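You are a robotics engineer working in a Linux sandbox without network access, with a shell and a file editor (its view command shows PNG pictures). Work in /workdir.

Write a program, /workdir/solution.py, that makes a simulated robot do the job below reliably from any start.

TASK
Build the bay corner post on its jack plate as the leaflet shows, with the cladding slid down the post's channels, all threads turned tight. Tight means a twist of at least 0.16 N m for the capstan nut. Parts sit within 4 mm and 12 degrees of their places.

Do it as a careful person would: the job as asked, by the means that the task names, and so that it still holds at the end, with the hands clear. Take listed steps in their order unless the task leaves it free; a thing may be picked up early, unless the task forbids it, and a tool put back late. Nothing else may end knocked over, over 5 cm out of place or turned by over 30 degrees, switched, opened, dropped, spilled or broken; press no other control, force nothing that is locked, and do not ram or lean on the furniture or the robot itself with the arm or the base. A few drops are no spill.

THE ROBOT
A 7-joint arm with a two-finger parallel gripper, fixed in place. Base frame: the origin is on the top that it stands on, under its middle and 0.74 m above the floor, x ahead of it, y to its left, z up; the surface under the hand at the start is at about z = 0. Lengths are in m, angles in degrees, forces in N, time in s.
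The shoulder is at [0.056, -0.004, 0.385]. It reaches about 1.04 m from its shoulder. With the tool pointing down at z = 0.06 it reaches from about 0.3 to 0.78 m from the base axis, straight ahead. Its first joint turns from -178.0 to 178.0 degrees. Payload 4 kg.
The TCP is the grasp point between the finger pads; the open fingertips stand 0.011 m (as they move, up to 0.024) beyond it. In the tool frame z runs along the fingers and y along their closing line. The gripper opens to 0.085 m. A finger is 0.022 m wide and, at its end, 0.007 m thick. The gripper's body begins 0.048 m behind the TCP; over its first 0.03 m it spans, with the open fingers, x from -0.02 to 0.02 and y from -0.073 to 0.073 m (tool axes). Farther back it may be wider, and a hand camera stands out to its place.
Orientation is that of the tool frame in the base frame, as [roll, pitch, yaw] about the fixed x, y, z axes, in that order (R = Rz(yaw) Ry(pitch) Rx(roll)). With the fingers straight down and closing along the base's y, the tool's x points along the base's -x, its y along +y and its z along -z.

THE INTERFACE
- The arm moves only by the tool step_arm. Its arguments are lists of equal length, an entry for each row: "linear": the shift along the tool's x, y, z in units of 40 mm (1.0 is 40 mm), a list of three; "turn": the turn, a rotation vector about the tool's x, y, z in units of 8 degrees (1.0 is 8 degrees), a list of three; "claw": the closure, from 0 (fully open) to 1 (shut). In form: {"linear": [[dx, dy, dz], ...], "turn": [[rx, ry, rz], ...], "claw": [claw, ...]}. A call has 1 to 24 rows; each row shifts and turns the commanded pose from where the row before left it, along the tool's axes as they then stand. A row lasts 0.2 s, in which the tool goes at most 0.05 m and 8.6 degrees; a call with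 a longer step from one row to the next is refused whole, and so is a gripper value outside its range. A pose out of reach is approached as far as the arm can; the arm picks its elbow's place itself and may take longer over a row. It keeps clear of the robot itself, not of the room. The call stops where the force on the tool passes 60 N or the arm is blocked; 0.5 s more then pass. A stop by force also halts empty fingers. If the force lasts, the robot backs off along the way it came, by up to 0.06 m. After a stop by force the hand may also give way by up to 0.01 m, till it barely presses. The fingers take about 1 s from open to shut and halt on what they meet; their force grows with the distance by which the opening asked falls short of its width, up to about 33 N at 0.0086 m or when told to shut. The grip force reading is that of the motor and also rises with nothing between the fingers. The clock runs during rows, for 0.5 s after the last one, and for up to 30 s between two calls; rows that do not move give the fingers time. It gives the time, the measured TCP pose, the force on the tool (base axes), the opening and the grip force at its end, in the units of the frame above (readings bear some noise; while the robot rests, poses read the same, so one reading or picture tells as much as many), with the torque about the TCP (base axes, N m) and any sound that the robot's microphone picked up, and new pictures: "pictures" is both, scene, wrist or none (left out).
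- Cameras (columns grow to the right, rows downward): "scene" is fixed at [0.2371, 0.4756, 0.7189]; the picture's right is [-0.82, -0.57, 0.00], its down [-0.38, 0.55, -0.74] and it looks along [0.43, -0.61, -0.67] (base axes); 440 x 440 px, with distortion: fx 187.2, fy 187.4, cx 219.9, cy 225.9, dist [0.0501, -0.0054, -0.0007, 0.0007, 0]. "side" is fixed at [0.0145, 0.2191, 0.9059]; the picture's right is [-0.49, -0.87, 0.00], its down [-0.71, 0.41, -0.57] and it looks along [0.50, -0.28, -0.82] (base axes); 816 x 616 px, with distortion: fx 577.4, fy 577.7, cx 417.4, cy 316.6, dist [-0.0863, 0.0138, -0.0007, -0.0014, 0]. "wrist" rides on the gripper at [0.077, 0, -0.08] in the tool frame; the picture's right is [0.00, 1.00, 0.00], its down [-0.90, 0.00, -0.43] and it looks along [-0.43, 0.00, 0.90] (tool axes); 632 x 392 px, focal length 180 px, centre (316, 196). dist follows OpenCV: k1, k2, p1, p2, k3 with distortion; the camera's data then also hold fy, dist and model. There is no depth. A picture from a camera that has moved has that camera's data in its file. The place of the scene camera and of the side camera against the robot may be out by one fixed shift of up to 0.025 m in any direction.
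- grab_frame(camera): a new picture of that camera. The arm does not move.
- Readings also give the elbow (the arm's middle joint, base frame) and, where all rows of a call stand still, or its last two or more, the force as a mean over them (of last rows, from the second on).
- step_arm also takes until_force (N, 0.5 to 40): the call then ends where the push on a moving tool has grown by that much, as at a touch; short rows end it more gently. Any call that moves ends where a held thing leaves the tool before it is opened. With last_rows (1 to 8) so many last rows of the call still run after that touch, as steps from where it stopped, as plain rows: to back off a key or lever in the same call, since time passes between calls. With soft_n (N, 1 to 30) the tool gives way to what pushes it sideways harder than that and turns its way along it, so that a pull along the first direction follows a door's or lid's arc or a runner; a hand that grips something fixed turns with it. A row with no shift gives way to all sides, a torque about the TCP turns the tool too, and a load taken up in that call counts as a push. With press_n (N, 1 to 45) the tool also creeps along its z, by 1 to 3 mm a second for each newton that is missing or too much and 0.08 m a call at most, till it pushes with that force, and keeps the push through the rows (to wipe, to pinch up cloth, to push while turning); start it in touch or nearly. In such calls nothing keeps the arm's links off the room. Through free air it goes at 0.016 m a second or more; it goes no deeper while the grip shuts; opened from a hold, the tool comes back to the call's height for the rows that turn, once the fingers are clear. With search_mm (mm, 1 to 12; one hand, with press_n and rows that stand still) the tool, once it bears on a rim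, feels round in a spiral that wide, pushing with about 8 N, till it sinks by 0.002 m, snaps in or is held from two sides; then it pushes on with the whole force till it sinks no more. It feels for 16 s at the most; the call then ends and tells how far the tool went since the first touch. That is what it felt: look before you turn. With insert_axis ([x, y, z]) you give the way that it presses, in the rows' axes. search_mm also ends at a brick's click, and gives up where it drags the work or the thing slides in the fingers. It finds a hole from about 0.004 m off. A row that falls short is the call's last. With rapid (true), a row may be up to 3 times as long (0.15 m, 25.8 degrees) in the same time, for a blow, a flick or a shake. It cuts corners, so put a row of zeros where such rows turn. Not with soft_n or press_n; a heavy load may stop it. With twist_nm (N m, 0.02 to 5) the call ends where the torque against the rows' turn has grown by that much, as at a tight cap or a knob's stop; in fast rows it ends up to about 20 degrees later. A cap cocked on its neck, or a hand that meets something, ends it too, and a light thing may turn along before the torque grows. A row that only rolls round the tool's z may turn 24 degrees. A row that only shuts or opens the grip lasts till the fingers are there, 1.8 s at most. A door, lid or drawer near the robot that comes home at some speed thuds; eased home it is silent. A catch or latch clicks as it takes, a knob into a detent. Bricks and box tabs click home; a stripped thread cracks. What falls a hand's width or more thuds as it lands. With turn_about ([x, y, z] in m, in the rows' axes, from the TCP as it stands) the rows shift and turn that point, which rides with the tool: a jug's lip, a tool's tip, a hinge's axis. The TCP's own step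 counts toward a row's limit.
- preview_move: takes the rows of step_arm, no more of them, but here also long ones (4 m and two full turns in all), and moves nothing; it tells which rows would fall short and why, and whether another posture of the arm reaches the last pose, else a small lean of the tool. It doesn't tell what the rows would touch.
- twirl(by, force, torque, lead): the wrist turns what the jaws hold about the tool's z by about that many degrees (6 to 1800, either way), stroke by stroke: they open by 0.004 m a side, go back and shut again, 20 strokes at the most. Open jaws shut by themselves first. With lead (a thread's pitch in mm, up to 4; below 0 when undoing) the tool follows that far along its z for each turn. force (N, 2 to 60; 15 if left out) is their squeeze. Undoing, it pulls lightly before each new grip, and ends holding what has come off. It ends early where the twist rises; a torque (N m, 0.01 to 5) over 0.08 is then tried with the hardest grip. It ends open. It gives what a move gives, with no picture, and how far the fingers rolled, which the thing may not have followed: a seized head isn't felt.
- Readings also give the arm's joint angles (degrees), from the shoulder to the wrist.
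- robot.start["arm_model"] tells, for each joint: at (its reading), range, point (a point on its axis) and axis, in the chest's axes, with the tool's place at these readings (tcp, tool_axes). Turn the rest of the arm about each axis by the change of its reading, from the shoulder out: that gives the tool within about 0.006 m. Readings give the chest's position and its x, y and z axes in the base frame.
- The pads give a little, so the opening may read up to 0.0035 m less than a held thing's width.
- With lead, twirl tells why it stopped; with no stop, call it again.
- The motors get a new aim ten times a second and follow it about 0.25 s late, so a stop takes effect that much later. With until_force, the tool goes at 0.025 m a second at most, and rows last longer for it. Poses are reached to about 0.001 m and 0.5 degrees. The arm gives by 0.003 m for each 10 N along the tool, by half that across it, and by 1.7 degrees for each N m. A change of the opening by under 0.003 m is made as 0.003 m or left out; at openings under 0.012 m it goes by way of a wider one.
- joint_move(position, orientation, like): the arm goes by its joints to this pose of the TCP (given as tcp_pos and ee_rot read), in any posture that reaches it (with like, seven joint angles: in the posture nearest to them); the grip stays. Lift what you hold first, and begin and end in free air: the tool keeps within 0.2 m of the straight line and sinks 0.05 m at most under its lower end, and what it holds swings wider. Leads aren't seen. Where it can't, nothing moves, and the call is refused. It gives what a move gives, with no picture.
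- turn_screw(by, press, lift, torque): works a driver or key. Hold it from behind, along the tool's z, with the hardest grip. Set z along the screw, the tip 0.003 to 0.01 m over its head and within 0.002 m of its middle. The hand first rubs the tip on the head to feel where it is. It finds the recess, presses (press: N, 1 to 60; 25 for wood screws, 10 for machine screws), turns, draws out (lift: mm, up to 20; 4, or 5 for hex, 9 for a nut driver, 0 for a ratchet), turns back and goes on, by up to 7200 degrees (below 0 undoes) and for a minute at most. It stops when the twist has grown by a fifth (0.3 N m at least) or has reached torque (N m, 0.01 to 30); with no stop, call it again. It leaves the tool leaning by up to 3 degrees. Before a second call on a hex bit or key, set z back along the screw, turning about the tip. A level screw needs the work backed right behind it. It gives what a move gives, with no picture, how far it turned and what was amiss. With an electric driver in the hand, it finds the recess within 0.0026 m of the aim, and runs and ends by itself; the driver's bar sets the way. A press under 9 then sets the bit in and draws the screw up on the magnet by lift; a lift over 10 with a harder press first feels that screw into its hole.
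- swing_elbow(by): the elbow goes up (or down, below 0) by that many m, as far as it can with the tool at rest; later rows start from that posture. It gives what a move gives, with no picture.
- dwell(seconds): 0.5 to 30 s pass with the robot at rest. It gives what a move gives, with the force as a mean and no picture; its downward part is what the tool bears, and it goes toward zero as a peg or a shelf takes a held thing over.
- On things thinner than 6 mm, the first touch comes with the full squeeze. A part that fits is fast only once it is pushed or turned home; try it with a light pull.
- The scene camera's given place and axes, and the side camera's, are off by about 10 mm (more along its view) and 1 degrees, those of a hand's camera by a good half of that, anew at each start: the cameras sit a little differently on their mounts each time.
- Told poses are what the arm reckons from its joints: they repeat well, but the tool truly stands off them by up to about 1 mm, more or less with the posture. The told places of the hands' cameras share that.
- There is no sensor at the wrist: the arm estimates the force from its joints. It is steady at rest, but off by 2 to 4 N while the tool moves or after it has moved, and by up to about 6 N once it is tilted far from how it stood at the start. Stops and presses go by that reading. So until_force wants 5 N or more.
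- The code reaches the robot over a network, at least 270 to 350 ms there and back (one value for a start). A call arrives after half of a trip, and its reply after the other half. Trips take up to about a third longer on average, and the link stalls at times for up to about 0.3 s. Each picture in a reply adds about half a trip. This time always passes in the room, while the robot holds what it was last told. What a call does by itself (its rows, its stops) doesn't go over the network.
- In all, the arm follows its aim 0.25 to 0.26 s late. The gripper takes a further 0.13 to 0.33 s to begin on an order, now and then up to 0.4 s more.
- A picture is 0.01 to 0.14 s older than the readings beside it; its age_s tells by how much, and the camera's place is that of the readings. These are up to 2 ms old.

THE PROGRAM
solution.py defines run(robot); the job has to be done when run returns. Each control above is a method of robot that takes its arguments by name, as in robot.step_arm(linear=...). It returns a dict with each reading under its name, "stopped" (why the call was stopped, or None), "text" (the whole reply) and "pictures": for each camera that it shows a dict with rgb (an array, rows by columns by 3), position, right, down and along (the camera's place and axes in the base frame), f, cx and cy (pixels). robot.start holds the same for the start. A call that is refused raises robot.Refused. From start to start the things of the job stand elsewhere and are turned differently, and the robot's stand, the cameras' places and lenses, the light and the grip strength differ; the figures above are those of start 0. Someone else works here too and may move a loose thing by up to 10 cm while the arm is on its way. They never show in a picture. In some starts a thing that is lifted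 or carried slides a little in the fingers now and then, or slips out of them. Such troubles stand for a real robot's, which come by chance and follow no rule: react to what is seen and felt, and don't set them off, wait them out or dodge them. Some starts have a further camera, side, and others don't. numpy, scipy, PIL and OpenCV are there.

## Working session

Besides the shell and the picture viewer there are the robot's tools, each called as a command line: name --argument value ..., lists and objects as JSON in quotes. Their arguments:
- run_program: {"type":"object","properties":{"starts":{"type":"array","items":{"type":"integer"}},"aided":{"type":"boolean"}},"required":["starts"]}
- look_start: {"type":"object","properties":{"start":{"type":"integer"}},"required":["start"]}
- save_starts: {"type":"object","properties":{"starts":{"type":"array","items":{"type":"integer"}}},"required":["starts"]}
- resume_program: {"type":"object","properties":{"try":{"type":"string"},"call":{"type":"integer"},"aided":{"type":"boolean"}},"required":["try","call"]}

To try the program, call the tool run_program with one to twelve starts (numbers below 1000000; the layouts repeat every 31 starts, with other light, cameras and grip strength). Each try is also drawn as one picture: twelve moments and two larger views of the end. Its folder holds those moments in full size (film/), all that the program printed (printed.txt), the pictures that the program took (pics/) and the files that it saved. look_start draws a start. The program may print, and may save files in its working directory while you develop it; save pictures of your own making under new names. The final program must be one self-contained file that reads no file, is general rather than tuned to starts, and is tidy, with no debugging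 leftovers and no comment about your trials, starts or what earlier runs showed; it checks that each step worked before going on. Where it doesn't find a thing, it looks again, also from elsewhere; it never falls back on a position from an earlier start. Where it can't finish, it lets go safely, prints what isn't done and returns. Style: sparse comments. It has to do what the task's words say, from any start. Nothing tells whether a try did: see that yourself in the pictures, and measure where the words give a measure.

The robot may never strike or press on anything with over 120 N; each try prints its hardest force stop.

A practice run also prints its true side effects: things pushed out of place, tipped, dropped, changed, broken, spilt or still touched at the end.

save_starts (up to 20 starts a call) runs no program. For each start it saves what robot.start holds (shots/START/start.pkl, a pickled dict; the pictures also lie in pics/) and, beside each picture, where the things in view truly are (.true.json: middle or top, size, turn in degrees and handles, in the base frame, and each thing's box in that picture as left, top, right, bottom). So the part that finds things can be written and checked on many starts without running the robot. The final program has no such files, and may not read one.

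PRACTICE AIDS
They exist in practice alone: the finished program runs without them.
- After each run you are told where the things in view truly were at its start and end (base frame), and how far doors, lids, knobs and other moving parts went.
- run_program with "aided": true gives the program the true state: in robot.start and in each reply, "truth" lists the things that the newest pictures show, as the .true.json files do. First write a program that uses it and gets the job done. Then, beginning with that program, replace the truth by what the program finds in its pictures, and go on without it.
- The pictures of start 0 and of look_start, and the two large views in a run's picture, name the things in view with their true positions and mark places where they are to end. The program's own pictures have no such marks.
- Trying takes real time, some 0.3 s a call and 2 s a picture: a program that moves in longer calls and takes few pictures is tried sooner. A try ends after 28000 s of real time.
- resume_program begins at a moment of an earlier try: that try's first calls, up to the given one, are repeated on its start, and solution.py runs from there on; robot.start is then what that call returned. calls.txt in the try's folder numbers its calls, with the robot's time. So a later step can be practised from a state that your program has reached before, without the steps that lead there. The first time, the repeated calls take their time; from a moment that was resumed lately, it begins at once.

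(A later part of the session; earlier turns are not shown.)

```bash
cd /workdir; cat src/h_planner.py
```

```text
# ---------------------------------------------------------------- choosing grasps

# The pose is the tool's in the part's frame; the last stretch of the way in, slide, runs along the fingers.
Grasp = namedtuple("Grasp", "pose width lean seats slide", defaults=(0, False, 0.0))

# In mm: the height of the grasp, how far up the pads it lies, and the lowest place for the fingertips.
GRIP_HEIGHTS = {"nut": (9, 6, 3), "washer": (4.5, 3, 1.5), "foot": (15, 8, 7), "head": (32, 7, 25),
                "post": (95, 16, 0), "cover": (97, 14, 0), "adaptor": (97, 14, 0)}
# x, y, heading, width, and how far the pads may reach past (x, y) along the heading.
PINCHES = {"nut": [(0, 0, h, 44, 99) for h in range(0, 180, 15)],
           "washer": [(0, 0, h, 36, 99) for h in range(0, 180, 15)],
           "head": [(0, 0, h, 33.6, 99) for h in range(0, 180, 15)],
           "foot": [(0, 0, 0, 33, 99), (0, 0, 90, 33, 99), (0, 0, 45, 46.7, 99), (0, 0, 135, 46.7, 99)],
           "post": [(0, 0, 0, 54, 99), (0, 0, 90, 54, 99), (0, 0, 45, 56.5, 99), (0, 0, 135, 56.5, 99)],
           "cover": [(27.5, 5.25, 180, 64.5, 13.5), (5.25, 27.5, 270, 64.5, 13.5),
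                     (32.5, -20, 90, 10, 9.5), (-20, 32.5, 0, 10, 9.5)],
           "adaptor": [(37, 0, 180, 54, 8), (35.25, 20, 270, 15.5, 9.5), (35.25, -20, 90, 15.5, 9.5)]}
# In mm: the height at which a part meets what it goes onto, and that at which it comes to rest.
SEAT_HEIGHTS = {"nut": (59, 26), "washer": (59, 32), "foot": (59, 40), "post": (70, 45), "cover": (155, 45),
                "adaptor": (155, 45), "head": (155, 137)}
FLANGES = {"foot": 2.5, "head": 20.5}


def pad_outline(width):
    reach = finger_reach(width)
    return np.array([[x, 0, reach - d] for d in np.arange(0, 0.04, 0.002) for x in (-0.011, 0.011)])


def pinch_pose(kind, pinch, lean, deeper):
    """The tool's pose in a part's frame."""
    x, y, heading, width, bound = pinch
    height, depth, floor = GRIP_HEIGHTS[kind]
    spot, outline = np.array([x, y, height - deeper]) * MM, pad_outline(width * MM)
    corner = -0.009 * np.clip(lean / 45, -1, 1) if floor else 0
    T = hand_pose([0, 0, 0], heading, lean)
    T = shifted(T, spot - apply(T, [corner, 0, outline[0, 2] - depth * MM]))
    T = raised(T, max(0, floor * MM - apply(T, outline)[:, 2].min()))
    pad = apply(T, outline)
    past = (pad[pad[:, 2] < 0.112] - spot) @ polar(1, heading)
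    return T if lean < -30 else shifted(T, -polar(max(0, past.max() - bound * MM), heading))


@lru_cache(None)
def grasps(kind):
    """All grasps of a part; those marked with seats will also do for putting it in place."""
    part, tall, found = Thing(kind, frame()), kind in PROFILES, []
    leans = range(-70, 71, 10) if tall else range(-50, 51, 10)
    for pinch, lean, deeper, turn in itertools.product(PINCHES[kind], leans, (0, 22), (0, 180)):
        T, width = spun(pinch_pose(kind, pinch, lean, deeper), turn), pinch[3]
        if deeper and not (tall and abs(lean) >= 30):
            continue
        if min(part.distance(hand_shape(round(width) + gap), T) for gap in (3, 16)) > 0.0005:
            by_corners = kind in ("foot", "post") and pinch[2] % 90 != 0
            seats = (abs(lean) <= (0 if kind == "nut" else 30) and not deeper and width > 20
                     and not (turn and PERIOD[kind] == 360) and not by_corners)
            found.append(Grasp(T, width * MM, abs(lean) - deeper / 2 + 25 * by_corners, seats))
    return found + (end_grasps() if kind == "cover" else []) + (flange_grasps(kind) if kind in FLANGES else [])


def end_grasps():
    """For the cover with its ridge up: the pads' corners take a leg's wall at the open end."""
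    found = []
    for (spot, heading), lean, turn in itertools.product((([32.5, 18, 102.5], 270), ([18, 32.5, 102.5], 180)),
                                                         (45, 52), (0, 180)):
        T = hand_pose([0, 0, 0], heading, lean)
        T = shifted(T, np.multiply(spot, MM) - apply(T, [-0.011, 0, finger_reach(0.01)]))
        found.append(Grasp(spun(T, turn), 0.01, 120, False, 0.03))
    return found


def flange_grasps(kind):
    """For a part that lies upside down: across its flange, from the underside."""
    found = []
    for heading, turn in itertools.product(range(0, 360, 90), (0, 180)):
        T = hand_pose([0, 0, 0], heading, 135)
        T = shifted(T, UP * FLANGES[kind] * MM - apply(T, [0, 0, finger_reach(0.08) - 0.006]))
        found.append(Grasp(spun(T, turn), 0.08))
    return found


def bite(shape, grasp):
    """The area in square mm over which the worse of the two pads bears on a part."""
    x, d = np.mgrid[-10:11:2, 1:38:2].reshape(2, -1) * MM
    pads = [np.c_[x, np.full_like(x, side * (grasp.width / 2 - MM)), finger_reach(grasp.width) - d] for side in (1, -1)]
    return 4 * min(np.sum(shape.distance(apply(grasp.pose, pad)) < 0.0005) for pad in pads)


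class Planner(Surveyor):
    def __init__(self, robot):
        super().__init__(robot)
        self.missed, self.blocks = [], 0

    def base(self, part):
        kind = {"nut": "plate", "washer": "plate", "foot": "plate", "post": "foot"}.get(part.kind, "post")
        return next(t for t in self.fixed + self.built if t.kind == kind)

    def seat(self, part, turn):
        """Where a part comes to rest, at this turn against the bench."""
        base, yaw = self.base(part).pose, bearing(self.bench[:3, 0])
        yaw += wrap(bearing(base[:3, 0]) - yaw, 90) + turn
        return frame([*base[:2, 3], SEAT_HEIGHTS[part.kind][1] * MM], rot_z(yaw))

    def turns(self, part):
        if part.kind == "adaptor":
            taken = [bearing((inv(self.bench) @ t.pose)[:3, 0]) for t in self.built if t.kind == "adaptor"]
            return [turn for turn in (0, 90) if all(abs(turn - other) > 45 for other in taken)]
        return [180] if part.kind == "cover" else range(0, 360, PERIOD[part.kind] or 30)

    def strain(self, T):
        """How awkward a pose is for the arm; infinite out of reach."""
        q = self.kin.solve(T)
        if q is None:
            return np.inf
        return abs(q[2]) / 20 + max(0, 35 - q[3], q[3] - 130) / 10 + max(0, abs(q[4]) / 45 - 2) + abs(q[6]) / 180

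    def way_in(self, T, gap, close, skip=(), slide=0.0):
        """The least room on the way down to T; negative if the hand would brush one of the close things."""
        poses = [T] * bool(slide) + self.ladder(backed(T, slide), self.overhead + 0.005)
        hand = hand_shape(round(gap / MM))
        if self.lowest(poses[-1]) < self.overhead or any(t.distance(hand, P) < 0 for t in close for P in poses):
            return -1.0
        return min(self.room(raised(P, 0.003), gap, [*close, *skip], None if i else self.kin.solve(P))
                   for i, P in enumerate(poses))

    def reaches(self, part, seating):
        """The grasps that the arm can reach, easiest first: cost, the part's pose and the grasp."""
        found = []
        for pose, grasp in itertools.product(either_end(part.kind, part.pose), grasps(part.kind)):
            T = pose @ grasp.pose
            if T[2, 2] > -0.3 or abs(T[2, 1]) > (0.8 if grasp.slide else 0.45) or (seating and not grasp.seats):
                continue
            hands = [hand_shape(round(grasp.width / MM) + play) for play in (0, 16)]
            lack = max(0, 0.0015 - min(apply(T, hand.corners)[:, 2].min() for hand in hands))
            upward = UP - T[2, 1] * T[:3, 1]
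            T = shifted(T, upward / upward[2] * lack)
            grasp = grasp._replace(pose=inv(pose) @ T)
            misses = sum(np.all(np.less(apart(T, before), (0.02, 25))) for before in self.missed)
            cost = (grasp.lean + 180 - tilt(T)) / 16 + self.strain(T) + 3 * misses + 8 * (pose is not part.pose)
            if np.isfinite(cost) and bite(part.shape, grasp) > (150 if lack > 0.003 else 30):
                found.append((cost, pose, grasp))
        return sorted(found, key=lambda option: option[0])

    def best_pick(self, part, seating, play, onward):
        """The cheapest free grasp for which onward(grasp) gives a cost and a goal."""
        on_stack = norm((part.pose - self.plate.pose)[:2, 3]) < 0.01 and tilt(part.pose) < 20
        best, close = (np.inf, None), [part] + self.built * bool(on_stack)
        for cost, pose, grasp in self.reaches(part, seating):
            if cost > best[0]:
                break
            room = self.way_in(pose @ grasp.pose, grasp.width + play, close, slide=grasp.slide)
            if room > play / 4:
                extra, goal = onward(grasp)
                cost += extra + max(0, 0.015 - room) * 200
                if cost < best[0]:
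                    best = (cost, (pose, grasp, play, goal))
        return best[1]

    def best_seat(self, part, grasp):
        gap, stroke = grasp.width + 0.01, np.subtract(*SEAT_HEIGHTS[part.kind]) * MM + 0.03
        seats = {turn: self.seat(part, turn) @ grasp.pose for turn in self.turns(part)}
        for cost, turn in sorted((max(self.strain(T), self.strain(raised(T, stroke))), t) for t, T in seats.items()):
            if np.isfinite(cost) and self.way_in(seats[turn], gap, self.built, [part, self.plate]) > 0.005:
                return cost, turn
        return np.inf, None

    def free_spots(self, part):
        """Places on the bench within easy reach and with room around them, best first."""
        spots = np.array([polar(r, a, 0.003) for r in (0.38, 0.45, 0.52, 0.59) for a in range(-70, 71, 7)])
        x, y, _ = apply(inv(self.bench), spots).T
        room = np.min([t.shape.distance(apply(inv(t.pose), spots)) for t in self.others(part)], axis=0)
        worth = np.minimum(room, 0.12) - 0.03 * norm(spots - part.middle) - 0.1 * np.abs(norm(spots) - 0.48)
        good = (room > 0.06) & (np.abs(x) < 0.5) & (y > -0.26) & (y < 0.12) & (np.hypot(x, y) > 0.17)
        return [spots[i] * [1, 1, 0] for i in np.argsort(-worth) if good[i]][:4]

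    def best_stand(self, part, grasp):
        """Where to stand a part so that it can be taken again; held from below, it is set on edge to fall upright."""
        again = [g for g in grasps(part.kind) if g.seats and g.lean == 0][:4]
        tip = polar(max(0, 108 - tilt(grasp.pose)), bearing(grasp.pose[:3, 2]) + 90)
        for spot in self.free_spots(part):
            places = [frame(spot, rot_z(yaw)) for yaw in range(0, 360, 20)]
            poses = [P @ resting(part.shape, rot(tip)) for P in places]
            costs = [self.strain(P @ grasp.pose) + min(self.strain(place @ g.pose) for g in again)
                     for P, place in zip(poses, places)]
            for i in np.argsort(costs)[:6]:
                T, stood = poses[i] @ grasp.pose, Thing(part.kind, poses[i])
                if (np.isfinite(costs[i]) and self.way_in(T, grasp.width + 0.008, [stood], [part]) > 0.016
                        and apply(T, hand_shape(round(grasp.width / MM) + 16).corners)[:, 2].min() > 0.0005):
                    return costs[i], poses[i]
        return np.inf, None

    def plan_seating(self, part):
        return self.best_pick(part, True, 0.016, lambda grasp: self.best_seat(part, grasp))

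    def plan_shifting(self, part):
        return (self.best_pick(part, False, 0.016, lambda grasp: self.best_stand(part, grasp))
                or self.best_pick(part, False, 0.008, lambda grasp: self.best_stand(part, grasp)))

    def pushers(self, part):
        """Free poses with the fingertips just beside a part: cost, pose, opening and the way to push."""
        lying, top = abs(part.pose[2, 2]) < 0.7, part.corners[:, 2].max()
        for side, lean, turn in itertools.product(range(0, 360, 30), (0, 25, -25, 45, 60), (0, 180)):
            heading = bearing(part.pose[:3, 2 if lying else 0]) + side
            gap = 0.05 if lying and side % 180 else 0.016
            hand, T = hand_shape(round(gap / MM)), spun(hand_pose(part.middle, heading, lean), turn)
            T = raised(T, np.clip((top - 0.025) * (lean > 30), 0.003, 0.03) - apply(T, hand.corners)[:, 2].min())
            meets = part.distance(hand, T) < 0
            while part.distance(hand, T) < 0.006:
                T = shifted(T, polar(0.002, heading))
            if meets and np.isfinite(self.strain(T)) and self.way_in(T, gap, [part]) > 0.004:
                yield (abs(lean) + 3 * abs(wrap(side, 90))) / 2000, T, gap, polar(-1, heading)

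    def pushes(self, part):
        """Free strokes: how good the part's new place is, and the pose, the opening and the stroke."""
        def room(by):
            return min(t.distance(part.shape, shifted(part.pose, by)) for t in self.others(part))

        least = min(room(UP * 0.001), 0.012) - 0.003
        for cost, T, gap, way in self.pushers(part):
            for step in range(1, 10):
                stroke = way * 0.02 * step
                q, place = self.kin.solve(shifted(T, stroke)), part.middle + stroke
                x, y, _ = apply(inv(self.bench), place)
                if q is None or room(stroke) < least or self.room(shifted(T, stroke), gap, [part], q) < 0.004:
                    break
                if step % 3 == 0 and abs(x) < 0.5 and y > -0.26:
                    worth = min(room(stroke), 0.1) - 0.5 * abs(norm(place[:2]) - 0.53) - 0.1 * norm(stroke)
                    yield worth - cost, (T, gap, stroke)

    def plan_pushing(self, part):
        """A push after which the part can be gripped, or failing that the one to the best place."""
        pose, plans, tried = part.pose, [plan for _, plan in ranked(self.pushes(part))], []
        for plan in plans:
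            if len(tried) < 20 and all(norm(plan[2] - stroke) > 0.03 for stroke in tried):
                tried.append(plan[2])
                part.pose = shifted(pose, plan[2])
                works = self.plan_shifting(part)
                part.pose = pose
                if works:
                    return plan
        return plans[0] if plans else None

    def in_the_way(self, part):
        """Loose parts on the plate, or where the hand sweeps as it turns the nut."""
        seat, hand = self.seat(part, 0), hand_shape(70)
        sweep = [(part.shape, seat)]
        if part.kind == "nut":
            sweep += [(hand, raised(spun(seat, a), -0.012) @ pinch_pose("nut", PINCHES["nut"][0], 0, 0))
                      for a in range(0, 360, 15)]
        return [t for t in self.loose if t is not part and min(t.distance(*body) for body in sweep) < 0.005]
```

```bash
cd /workdir; cat src/i_job.py
```

```text
# ---------------------------------------------------------------- the job

ORDER = ("nut", "washer", "foot", "post", "cover", "adaptor", "adaptor", "head")
TIGHT_NUT = 0.014


class Job(Planner):
    def pick(self, part, pose, grasp, play):
        arm, part.pose = self.arm, pose
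        self.missed.append(pose @ grasp.pose)
        arm.open_to(grasp.width + play)
        entry = backed(grasp.pose, grasp.slide)
        self.travel(self.ladder(part.pose @ entry, self.overhead + 0.005)[-1])
        for height in (part.corners[:, 2].max() + 0.012, 0):
            view = self.picture()
            if not self.confirm(part, [view], 0.012):
                raise Lost(part, "has moved")
            for stray in self.strays([view], part):
                if norm(stray.middle - part.middle) < 0.25:
                    raise Lost(stray, "has moved")
            way = [P for P in self.ladder(part.pose @ entry, self.lowest(arm.aim)) if self.lowest(P) > height]
            self.go(*way[::-1] if height else ())
        for stop in [entry] * bool(grasp.slide) + [grasp.pose]:
            if not self.lower(part.pose @ stop, 10, 0.01):
                raise Lost(part, "is not free to be gripped")
            if not self.confirm(part, [self.picture()]):
                raise Lost(part, "has moved")
            arm.settle(part.pose @ stop)
        arm.open_to(0)
        if abs(arm.gap + 0.001 - grasp.width) > 0.004:
            raise Lost(part, "is not between the fingers")
        self.held, self.grip, self.width = part, inv(arm.pose) @ part.pose, grasp.width
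        self.came_from = part.pose
        self.missed.pop()

    def check_grip(self, view):
        """Measures how the held part sits in the fingers, where it may have slid down or swung."""
        part, tool, others = self.held, self.tool_in(view), self.others()
        pads, pose, across = apply(tool, [0, 0, 0.008]), tool @ self.grip, np.cross(UP, tool[:3, 1])

        def fit(guess):
            found, quality = self.eye.fit(part.shape, guess, [view], [2, 2, 1.5, 1.5, 1.5, 1.5], others, pivot=pads)
            slide = apply(found @ inv(pose), pads) - pads
            unlikely = np.clip(40 * (norm(slide * [1, 1, slide[2] > 0]) - 0.002), 0, 0.2)
            return quality - unlikely - 4 * norm(slide) - 0.004 * apart(found, pose)[1], found

        guesses, slid = [pose], [raised(swung(pose, pads, tool[:3, 1] * a), -0.008) for a in range(-24, 25, 2)]
        for width in (0.25, 1.2):
            found = [self.eye.search(part.shape, [P], [view], 0.013, 0.001, others, (UP, across * width)) for P in slid]
            guesses += [guess for _, guess in ranked(pair[::-1] for pair in found)[:2]]
        merit, pose = ranked(map(fit, guesses))[0]
        if merit > 0.3:
            part.pose, self.grip = pose, inv(tool) @ pose

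    def release(self, play):
        self.arm.open_to(self.width + play)
        self.held = None

    def stand(self, part, pose):
        """Stands the held part on the bench."""
        self.travel(self.ladder(pose @ inv(self.grip), self.overhead + 0.005)[-1])
        self.check_grip(self.picture())
        self.go(*self.ladder(raised(pose, 0.02) @ inv(self.grip), self.lowest(self.arm.aim))[::-1])
        self.check_grip(self.picture())
        self.go(raised(pose, 0.008) @ inv(self.grip))
        self.lower(raised(pose, -0.002) @ inv(self.grip), 6, 0.002)
        part.pose = pose
        self.release(0.016)
        self.rise()
        if tilt(pose) > 10:
            raise Lost(part, "was not set down upright")

    def track(self, base, views, others):
        """Updates the place of what a part goes onto. The stack turns freely on the stud."""
        for turns, least in (((0,), 0.42), (range(-40, 41, 2), 0.58)):
            poses = [spun(base.pose, turn) for turn in turns]
            guess, score = self.eye.search(base.shape, poses, views, 0.002, 0.0005, others)
            pose, quality = self.eye.fit(base.shape, guess, views, [1.5, 1.5, 0.3, 0.05, 0.05, 1.5], others)
            if min(score, quality) > least:
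                self.turn_stack(wrap(bearing(pose[:3, 0]) - bearing(base.pose[:3, 0])))
                base.pose = pose
                return

    def turn_stack(self, degrees):
        for thing in self.built:
            thing.pose = spun(thing.pose, degrees)

    def align(self, part, turn, offset):
        """Brings the held part just over its seat, judging both from the same pictures."""
        base, (mouth, rest) = self.base(part), np.array(SEAT_HEIGHTS[part.kind]) * MM
        for height in (0.012, 0.004):
            view = self.picture()
            self.check_grip(view)
            self.track(base, [view], self.others(base) + [part])
            aim = raised(self.seat(part, turn) @ frame(offset), mouth + height - rest) @ inv(self.grip)
            self.go(aim)
            self.arm.settle(aim, self.grip[:3, 3])

    def insert(self, part, turn):
        """Lowers the held part onto its seat; False if it won't go."""
        arm = self.arm
        mouth, rest = np.array(SEAT_HEIGHTS[part.kind]) * MM
        outward = np.array({"cover": [1, 1, 0], "adaptor": [1, 0, 0]}.get(part.kind, [0, 0, 0]))
        self.travel(raised(self.seat(part, turn), mouth + 0.025 - rest) @ inv(self.grip))
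        for x, y in ((0, 0), (0, 0), (0.8, 0), (-0.8, 0), (0, 1), (0, -1)):
            self.align(part, turn, (0.6 * outward + [x, y, 0]) * MM)
            for force in (8, 12, 16, 20):
                self.lower(raised(arm.aim, rest - 0.003 - (arm.aim @ self.grip)[2, 3]), force, 0.005)
                if part.pose[2, 3] < rest + 0.004:
                    return True
                if force > 8 and part.pose[2, 3] > mouth - 0.008:
                    break
            self.go(raised(arm.aim, mouth + 0.025 - part.pose[2, 3]), step=0.015)
        return False

    def skew(self, part):
        return wrap(bearing((inv(self.bench) @ part.pose)[:3, 0]), 90) if PERIOD[part.kind] else 0.0

    def square_up(self, part):
        """Turns the stack, by the part just set on it, back into line with the plate."""
        skew = self.skew(part)
        if abs(skew) > 4:
            turns = np.linspace(0, skew, 2 + int(abs(skew) / 2))[1:]
            self.go(*[swung(self.arm.aim, part.pose[:3, 3], -UP * turn) for turn in turns])
            self.turn_stack(-skew)

    def screw(self, nut):
        """Runs the nut down the stud till it is tight."""
        arm, top = self.arm, self.arm.pose[2, 3]
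        for _ in range(10):
            arm.read(self.robot.twirl(by=720, force=20, torque=0.3, lead=2.0))
            if "torque asked for" in (arm.stopped or ""):
                nut.pose = raised(nut.pose, arm.pose[2, 3] - top)
                return
        raise Trouble("the nut does not come tight")

    def nearest_seat(self, part):
        seat = min((self.seat(part, turn) for turn in self.turns(part)), key=lambda T: apart(T, part.pose)[1])
        if part.kind == "nut":
            seat[2, 3] = np.clip(part.pose[2, 3], TIGHT_NUT, seat[2, 3])
        return seat

    def sits(self, part):
        """Whether a part is on its seat, though the stack may be turned and the nut loose."""
        seat = self.nearest_seat(part)
        off = (part.pose - seat)[:3, 3]
        return norm(off[:2]) < 0.003 and abs(off[2]) < 0.0035 and tilt(part.pose) < 8 and apart(part.pose, seat)[1] < 45

    def look_back(self, part):
        """Draws back from the part that was just let go, and makes sure that it is on its seat."""
        others = self.others(part)
        self.go(raised(self.arm.aim, 0.04))
        views = [self.picture()]
        self.rise()
        for heading in (90, -90, None):
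            poses = [part.pose, self.nearest_seat(part)]
            guess, score = self.eye.search(part.shape, poses, views, 0.003, 0.001, others)
            pose, quality = self.eye.fit(part.shape, guess, views, [2, 2, 2, 0.5, 0.5, 2], others)
            if (score + quality) / 2 > 0.45:
                part.pose = pose
                if self.sits(part):
                    return
            if heading is not None:
                views += self.look_at(part.middle, bearing(part.middle) + heading, 0.2, 20)
        raise Lost(part, "is not on its seat")

    def push(self, part, T, gap, stroke):
        """Pushes a part along the bench with the fingertips, and finds it again."""
        arm = self.arm
        arm.open_to(gap)
        self.travel(self.ladder(T, self.overhead + 0.005)[-1])
        self.go(*[P for P in self.ladder(T, self.lowest(arm.aim)) if self.lowest(P) > part.corners[:, 2].max()][::-1])
        if self.lower(T, 10, 0.01):
            self.lower(shifted(T, stroke), 15, 0.01)
            part.pose = shifted(part.pose, (arm.pose - T)[:3, 3] * [1, 1, 0])
            self.go(shifted(arm.aim, -0.008 * stroke / norm(stroke)))
        raise Lost(part, "had to be pushed into the open")

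    def shift(self, parts):
        """Stands the first of these parts that can be gripped in a better place, or else pushes the first."""
        for part in parts:
            plan = self.plan_shifting(part)
            if plan:
                self.pick(part, *plan[:3])
                return self.stand(part, plan[3])
        plan = self.plan_pushing(parts[0])
        if not plan:
            raise Trouble(f"the {parts[0].kind} cannot be gripped")
        self.push(parts[0], *plan)

    def put_back(self):
        """Stands the held part on a free spot or where it came from; failing both, sets it down where it is."""
        part = self.held
        for pose in (self.best_stand(part, Grasp(inv(self.grip), self.width))[1], self.came_from):
            if self.held and pose is not None:
                with suppress(Blocked):
                    return self.stand(part, pose)
        self.lower(raised(self.arm.aim, -self.lowest(self.arm.aim)), 6)
        self.release(0.01)
        raise Lost(part, "had to be set down")

    def attempt(self, part):
        """Seats the part, or else does what makes that possible. True once it is seated."""
        if part.kind != "nut" and self.sits(part) and abs(self.skew(part)) < 7:
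            return True
        blockers = self.in_the_way(part)
        plan = None if blockers else self.plan_seating(part)
        if not plan:
            near = sorted((t for t in self.loose if norm(t.middle - part.middle) < 0.16),
                          key=lambda t: norm(t.middle - part.middle))
            self.shift(blockers or near)
            return False
        self.pick(part, *plan[:3])
        if not (self.sits(part) or self.insert(part, plan[3])):
            self.put_back()
            return False
        self.square_up(part)
        self.release(0.01)
        if part.kind == "nut":
            self.screw(part)
        self.look_back(part)
        return part.pose[2, 3] < TIGHT_NUT + 0.004 if part.kind == "nut" else abs(self.skew(part)) < 7

    def find_on_stack(self, part, views):
        """Looks for a part on its way into its seat; False if it isn't there."""
        base, others = self.base(part), self.others(part)
        self.track(base, views, self.others(base, part))
        mouth, rest = np.array(SEAT_HEIGHTS[part.kind]) * MM
        heights = np.arange(TIGHT_NUT if part.kind == "nut" else rest, mouth + 0.002, 0.002) - rest
        turns = self.turns(part) if PERIOD[part.kind] == 360 else (0,)
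        spins = range(-45, 45, 5) if part.kind == "foot" else (0,)
        poses = [raised(self.seat(part, turn + spin), h) for turn in turns for spin in spins for h in heights]
        guess = self.eye.search(part.shape, poses, views, 0.002, 0.001, others)[0]
        merit, pose = judge(self.eye, part, guess, views, others, UPRIGHT)
        if merit > self.SURE:
            part.pose = pose
        return merit > self.SURE

    def recover(self, lost, part):
        """Draws back and finds the lost thing again, which may be the part at hand or another."""
        arm = self.arm
        arm.open_to(arm.gap + 0.012)
        self.rise()
        arm.open_to(0.085)
        by_stack = lost is part and norm((lost.middle - self.plate.middle)[:2]) < 0.12
        views = self.look_round(lost.middle, 0.28 if by_stack else 0.33)
        if not (by_stack and views and self.find_on_stack(part, views)):
            self.refind(lost, views)

    def attempt_or_back_off(self, part):
        try:
            return self.attempt(part)
        except Blocked as blocked:
            self.blocks += 1
            if self.blocks > 4:
                raise
            stuck = self.held or part
            if self.held:
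                self.missed.append(self.came_from @ inv(self.grip))
                self.put_back()
            raise Lost(stuck, f"was not moved, as {blocked}") from blocked

    def install(self, part):
        for _ in range(20):
            try:
                if self.attempt_or_back_off(part):
                    self.loose.remove(part)
                    self.built.append(part)
                    return
            except Lost as lost:
                print(f"{lost}; looking for it")
                self.recover(lost.part, part)
        raise Trouble(f"the {part.kind} would not go into place")

    def withdraw(self):
        if self.held:
            with suppress(Lost):
                self.put_back()
        self.arm.open_to(self.arm.gap + 0.01)
        self.go(*self.ladder(self.arm.aim, 0.24)[1:])


def run(robot):
    job, parts = Job(robot), [Thing(kind) for kind in ORDER]
    try:
        job.survey(parts)
        for part in parts:
            job.install(part)
        print("The post is built.")
    except (Trouble, robot.Refused) as trouble:
        print(f"Stopped: {trouble}. Not fitted:", ", ".join(p.kind for p in parts if p not in job.built))
    try:
        job.withdraw()
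    except (Trouble, robot.Refused) as trouble:
        print(f"Could not withdraw: {trouble}")
```

```bash
cd /workdir; cat src/f_mover.py src/g_survey.py
```

```text
# ---------------------------------------------------------------- moving among things

class Mover:
    OVERHEAD = 0.14

    def __init__(self, robot):
        self.robot, self.arm, self.eye = robot, Arm(robot), Eye()
        self.kin = self.arm.kin
        self.fixed, self.loose, self.built = [Thing("stand", frame())], [], []
        self.bench, self.overhead = None, 0.34
        self.held, self.grip, self.width, self.came_from = None, None, 0.0, None
        self.tool_offsets = []

    def others(self, *skip):
        return [t for t in self.fixed + self.loose + self.built if t is not self.held and t not in skip]

    def bodies(self, T, gap=None):
        hand = hand_shape(round((self.arm.gap if gap is None else gap) / MM))
        return [(hand, T)] + ([(self.held.shape, T @ self.grip)] if self.held else [])

    def lowest(self, T):
        return min(apply(pose, shape.corners)[:, 2].min() for shape, pose in self.bodies(T))

    def room(self, T, gap=None, skip=(), q=None):
        """How far the hand, its load and the forearm stay from everything else."""
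        things, bodies = self.others(*skip), self.bodies(T, gap)
        room = min(t.distance(*body) for t in things for body in bodies)
        if q is not None:
            elbow, wrist = self.kin.forward(q)[1][[3, 5]]
            limb = np.r_[np.linspace(elbow, wrist, 8), np.linspace(wrist, apply(T, [0, 0, -0.22]), 3)]
            room = min([room, limb[:, 2].min() - 0.075, self.from_walls(limb) - 0.075]
                       + [t.shape.distance(apply(inv(t.pose), limb)).min() - 0.075 for t in things[1:]])
        return min(room, self.from_walls(apply(T, bodies[0][0].corners)))

    def from_walls(self, points):
        if self.bench is None:
            return np.inf
        x, y, _ = apply(inv(self.bench), points).T
        return min(x.min() + 0.63, 0.44 - y.max())

    def ladder(self, T, height):
        """Poses from T upwards till the lowest point has this height, or as far as the arm reaches by drawing in."""
        rise = max(0.0, height - self.lowest(T))
        out = T[:3, 3] - self.kin.HAND * T[:3, 2] - self.kin.shoulder
        inward = polar(0.01 if norm(out) < 0.45 else -0.01, bearing(out))
        poses, steps = [T], 0
        for h in np.linspace(0, rise, 1 + int(np.ceil(rise / 0.02 - 0.05)))[1:]:
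            while self.kin.solve(shifted(T, UP * h + inward * steps)) is None:
                steps += 1
                if steps > 150 * h:
                    return poses
            poses.append(shifted(T, UP * h + inward * steps))
        return poses

    def sweep(self, q0, q1):
        return np.linspace(q0, q1, 2 + int(np.max(np.abs(q1 - q0) * [3, 3, 2, 3, 1, 1.5, 0.6]) / 12))

    def lead_out(self, T, height, aside):
        """The ladder from T, and in a tight spot also a level step into the open."""
        def room(P):
            q = self.kin.solve(P)
            return -1.0 if q is None else self.room(P, q=q)

        poses = self.ladder(T, height)
        if aside and room(poses[-1]) < 0.03:
            poses.append(max([poses[-1]] + [shifted(poses[-1], polar(aside, a)) for a in range(0, 360, 30)], key=room))
        return poses

    def route(self, T):
        """The way up, the joint angles to swing through, and the way down to T."""
        arm, heights = self.arm, self.overhead + np.arange(0.005, 0.3, 0.03)
        for arch, aside, height in itertools.product((0, 20, 40), (0, 0.05), heights):
            up, down = self.lead_out(arm.aim, height, aside), self.lead_out(T, height, aside)
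            start = arm.joints if apart(up[0], up[-1])[0] < 0.03 else self.kin.solve(up[-1])
            end = self.kin.solve(down[-1])
            if end is None:
                break
            stops = [q - [0, np.clip(q[1], 0, arch), 0, arch / 2, 0, 0, 0] for q in (start, end) if arch] + [end]
            floor = min(self.overhead, self.lowest(up[-1]), self.lowest(down[-1])) - 0.01
            path = ((self.kin.forward(q)[0], q) for leg in zip([start] + stops, stops) for q in self.sweep(*leg)[1:])
            if all(self.lowest(P) > floor and self.room(P, q=q) > 0.015 for P, q in path):
                return up, stops, down[::-1]
        raise Blocked("there is no free way for the arm")

    def travel(self, T):
        """Goes to T over everything that stands on the bench."""
        up, stops, down = self.route(T)
        self.go(*up[1:])
        hops = [self.arm.joints]
        for stop in stops:
            count = np.max(np.abs(stop - hops[-1]) / [65, 65, 65, 65, 110, 55, 360])
            hops += list(np.linspace(hops[-1], stop, 2 + int(count))[1:])
        for before, q in zip(hops, hops[1:]):
            self.hop(before, q, down[0] if q is hops[-1] else self.kin.forward(q)[0])
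        if apart(self.arm.pose, down[0])[0] > 0.01:
            raise Blocked("the arm did not get there")
        self.go(*down[1:])

    def hop(self, before, q, T):
        """From one posture to the next, whose pose is T. A load goes by rows, which are gentler than a swing."""
        arm = self.arm
        if self.held or not arm.swing(T, q):
            arm.through([self.kin.forward(k)[0] for k in self.sweep(before, q)[1:-1]] + [T])
            self.check_move(touch=True)
            if "force" not in (arm.stopped or "") and np.abs(arm.joints - q).max() > 15:
                arm.swing(T, q)
        self.check_move()

    def go(self, *poses, step=0.03):
        if poses:
            self.arm.through(poses, step)
            self.check_move()

    def check_move(self, touch=False):
        arm, part = self.arm, self.held
        if part:
            part.pose = arm.pose @ self.grip
            if "left the tool" in (arm.stopped or "") or arm.gap < self.width - 0.006:
                self.held = None
                raise Lost(part, "slipped out of the fingers")
        if arm.stopped and not touch:
            raise Blocked("the arm was stopped: " + arm.stopped)

    def lower(self, T, force, step=0.006):
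        """Goes straight to T unless it touches something on the way; False if it did."""
        self.arm.through([T], step, until_force=force)
        self.check_move(touch=True)
        return not self.arm.stopped

    def rise(self):
        self.go(*self.ladder(self.arm.aim, self.overhead + 0.005)[1:])

    def picture(self):
        view = View(self.robot.grab_frame(camera="wrist")["pictures"]["wrist"], self.arm.gap)
        self.tool_offsets.append((inv(view.tool) @ self.arm.pose)[:3, 3])
        return view

    def tool_in(self, view):
        """The tool's pose as the arm reckons it; the view's own is off by the camera's seat on the hand."""
        return view.tool @ frame(np.median(self.tool_offsets, axis=0))

    def look_at(self, point, heading, distance, aside=0.0, leans=(12, 0, 24, -12, 36, -24, 48, -36, 60)):
        """A list with one view of the point, clear of the fingers; empty if the arm can't get one."""
        ray = rot([0, aside, 0]) @ [0, -0.2, 1]
        for lean, turn in itertools.product(leans, (0, 20, -20)):
            T = hand_pose([0, 0, 0], heading + turn, lean)
            T = shifted(T, point - apply(T @ NOMINAL_MOUNT, ray / norm(ray) * distance))
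            T = raised(T, max(0.0, self.overhead + 0.005 - self.lowest(T)))
            q = self.kin.solve(T)
            if q is not None and abs(q[2]) < 15 and self.room(T, q=q) > 0.04:
                try:
                    self.route(T)
                except Blocked:
                    continue
                self.travel(T)
                return [self.picture()]
        return []


# ---------------------------------------------------------------- surveying the bench

class Surveyor(Mover):
    SURE, LIKELY, FAINT = 0.5, 0.38, 0.22
    # Until the camera is calibrated, things may seem this much higher or lower than they are.
    DEPTHS = (-0.024, -0.012, 0, 0.012, 0.024)

    def survey(self, parts):
        self.arm.open_to(0.085)
        self.rise()
        views = self.find_plate()
        self.find_leaflet(views)
        self.overhead = self.OVERHEAD
        views += self.calibrate()
        self.find_leaflet(views)
        self.seek_all(sorted(parts, key=lambda p: list(COLOURS).index(p.kind)), views)
        # Lying rib up, an adaptor has the edges of one leg of the cover; only its lighter colour tells them apart.
        cover = next(part for part in parts if part.kind == "cover")
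        others = self.others(cover)
        shade = tint(self.eye, cover, best_views(self.eye, cover, views, others), others)[2]
        for part in parts:
            if part.kind == "adaptor":
                part.dimmest_lying = shade + 0.55

    def find_plate(self):
        for azimuth in (15, -35, 60, -80):
            centre = polar(0.44, azimuth)
            views = (self.look_at(centre, azimuth - 90, 0.52) + self.look_at(centre, azimuth, 0.52)
                     + self.look_at(polar(0.74, azimuth), azimuth, 0.58, leans=(40, 50)))
            charts = (Chart(self.eye, [v], frame(centre + UP * h), 0.42, 0.46) for v in views for h in self.DEPTHS[::2])
            found = ranked(next(chart.propose("plate", *rests("plate"), 1)) for chart in charts)
            if found and found[0][0] > 0.35:
                self.plate = Thing("plate", raised(found[0][1], -found[0][1][2, 3]))
                self.fixed.append(self.plate)
                return views
        raise Trouble("the jack plate was not found")

    def find_leaflet(self, views):
        """The leaflet stands behind the plate, and so tells which way round the post is built."""
        shape, centre = SHAPES["leaflet"], self.plate.pose[:3, 3]
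        for turn in (90, -90, 180, None):
            found = []
            for side in range(0, 360, 90):
                bench = spun(self.plate.pose, side)
                chart = Chart(self.eye, views, bench @ frame([0, 0.33, 0]), 0.42, 0.2, 0.005)
                pose = next(chart.propose("leaflet", *rests("leaflet"), 1, yaws=range(-20, 21, 2)))[1]
                poses = [raised(pose, h) for h in self.DEPTHS]
                fits = ranked(self.eye.search(shape, poses, [view], 0.048, 0.004)[::-1] for view in views)
                found.append((np.mean([score for score, _ in fits[:(len(fits) + 1) // 2]]), bench, fits[0][1]))
            best, second = ranked(found)[:2]
            if best[0] > max(0.55, second[0] + 0.1):
                self.bench = self.plate.pose = best[1]
                pose = raised(best[2], -best[2][2, 3])
                pose = self.eye.fit(shape, pose, views, [8, 8, 0.5, 0.1, 0.1, 2], reaches=(5, 3, 2, 1.5))[0]
                self.fixed[2:] = [Thing("leaflet", pose)]
                return
            if turn is not None:
                views += self.look_at(centre, bearing(centre) + turn, 0.55)
        raise Trouble("the leaflet was not found")

    def calibrate(self):
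        centre, views = self.plate.pose[:3, 3], []
        for shift in (0, 30, -30):
            for turn, aside in ((-140, 25), (-70, -25), (0, 0), (70, 25), (140, -25)):
                views += self.look_at(centre, bearing(centre) + turn + shift, 0.26, aside)
            if self.eye.calibrate(self.plate, views, 0.06) and self.eye.calibrate(self.plate, views, 0.006):
                return views
        raise Trouble("the camera could not be calibrated")

    def scan(self, y, across=0):
        views = []
        for x in np.linspace(-0.38, 0.38, 5):
            point = apply(self.bench, [x, y, 0])
            heading = bearing(self.bench[:3, 0]) + across
            views += self.look_at(point, bearing(point) + wrap(heading - bearing(point), 180), 0.42)
        return views

    def look_round(self, point, distance):
        point = point * [1, 1, 0] + UP * 0.03
        return [view for turn, aside in ((-60, 20), (0, 0), (60, -20), (120, 20))
                for view in self.look_at(point, bearing(point) + turn, distance, aside)]

    def plausible(self, part, found):
        """Of these finds, best first, those that do not reach into the walls or anything else."""
        return ranked((merit, pose) for merit, pose in found if self.from_walls(apply(pose, part.shape.corners)) > 0
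                      and all(t.distance(part.shape, pose) > -0.007 for t in self.others(part)))

    def candidates(self, part, chart, lifts, count):
        others = self.others()
        found = [judge(self.eye, part, pose, chart.views, others) for rest in rests(part.kind, lifts)
                 for _, pose in chart.propose(part.kind, rest, count, others)]
        if lifts == HIGH and part.kind in PROFILES:
            found += [judge(self.eye, part, pose, chart.views, others, ASKEW)
                      for pose in slants(part.kind, chart, others, 2 * count)]
        return ranked(found)

    def inspect(self, part, guess):
        """The best match for a part near this guess, however it lies, from close views."""
        point = apply(guess, part.shape.middle)
        views, others, found = self.look_round(point, 0.24), self.others(), []
        if views:
            chart = Chart(self.eye, views, frame(point * [1, 1, 0]), 0.11, 0.11)
            found = self.candidates(part, chart, LOW, 2)
            if found[0][0] < 0.7 or not self.plausible(part, found[:1]):
                guesses = [P for _, pose in found[:3] for P in leanings(self.eye, part.shape, pose, views, others)]
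                guesses += [pose for _, pose in found[:3] + self.candidates(part, chart, HIGH, 1)[:3]]
                found += [judge(self.eye, part, P, views, others, ASKEW) for P in guesses]
        merit, pose = (self.plausible(part, found) + [(0.0, guess)])[0]
        if part.kind == "head":
            pose = head_way_up(self.eye, pose, views, others)
        return merit * (1 if len(views) > 1 else 0.75), pose

    def seek(self, part, chart, lifts):
        """Looks for a part on the chart, and makes sure of doubtful finds from close by."""
        best, tried = (self.LIKELY, None), []
        for merit, pose in self.candidates(part, chart, lifts, 2 if lifts else 6):
            point = apply(pose, part.shape.middle)
            if merit < self.FAINT or len(tried) == 2 or best[0] > self.SURE + 0.1 * bool(lifts):
                break
            if all(norm(point - p) > 0.05 for p in tried):
                tried.append(point)
                best = ranked([best, self.inspect(part, pose) if lifts or merit < self.SURE else (merit, pose)])[0]
        if best[1] is not None:
            part.pose = same_way_up(part, best[1])
            self.loose.append(part)
        return best[1] is not None

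    def seek_all(self, parts, views, lifts=()):
        for y, across, lifts in ((0.02, 0, lifts), (0.14, 90, lifts), (-0.2, 0, LOW), (0.05, 90, HIGH)):
            views += self.scan(y, across)
            chart = Chart(self.eye, views, self.bench @ frame([0, -0.02, 0]), 0.64, 0.42)
            parts = [part for part in parts if not self.seek(part, chart, lifts)]
            if not parts:
                return
        raise Trouble("not found: " + ", ".join(part.kind for part in parts))

    def confirm(self, part, views, span=0.006):
        """Updates a part's place from the views; False if they show that it isn't there."""
        def match(span, step, turns):
            poses = [swung(part.pose, part.middle, UP * turn) for turn in (turns if PERIOD[part.kind] else (0,))]
            guess = self.eye.search(part.shape, poses, views, span, step, others)[0]
            return judge(self.eye, part, guess, views, others, leeway=0.2)

        others = self.others(part)
        views = best_views(self.eye, part, views, others)
        if sum(map(len, self.eye.sights(part.shape, part.pose, views, others))) < 30:
            return True
        merit, pose = match(span, 0.001, (0, -4, 4))
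        rivals = self.plausible(part, [match(0.04, 0.002, range(-20, 21, 4))]) if merit < self.SURE else []
        if merit < 0.3 or any(rival > merit + 0.12 for rival, _ in rivals):
            return False
        part.pose = pose
        return True

    def in_plain_sight(self, part, view):
        camera = self.eye.camera(view)
        points = apply(part.pose, part.shape.core)
        clear = view.clear(self.eye.mount, view.pixels(apply(inv(camera), points))[None])[0] > 0.9
        for other in self.others(part) + [self.held] * bool(self.held):
            clear &= ~other.hides(points, camera[:3, 3])
        return clear.mean() > 0.95 and norm(camera[:3, 3] - part.middle) < 0.36

    def strays(self, views, *skip):
        """The loose parts that these views should show, but don't."""
        seen = [(p, [v for v in views if self.in_plain_sight(p, v)]) for p in self.loose if p not in (self.held, *skip)]
        return [part for part, showing in seen if showing and not self.confirm(part, showing)]

    def refind(self, part, views):
        """Finds a part that was moved or has fallen, and any others that went with it."""
        self.loose.remove(part)
        strays, missing = self.strays(views), []
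        self.loose = [p for p in self.loose if p not in strays]
        for lost in sorted([part] + strays, key=lambda p: p.kind != "adaptor"):
            near = views if lost is part else self.look_round(lost.middle, 0.33)
            chart = Chart(self.eye, near, frame(lost.middle * [1, 1, 0]), 0.27, 0.27)
            if not (near and (self.seek(lost, chart, LOW) or self.seek(lost, chart, HIGH))):
                missing.append(lost)
        if missing:
            self.seek_all(missing, views, LOW)
```

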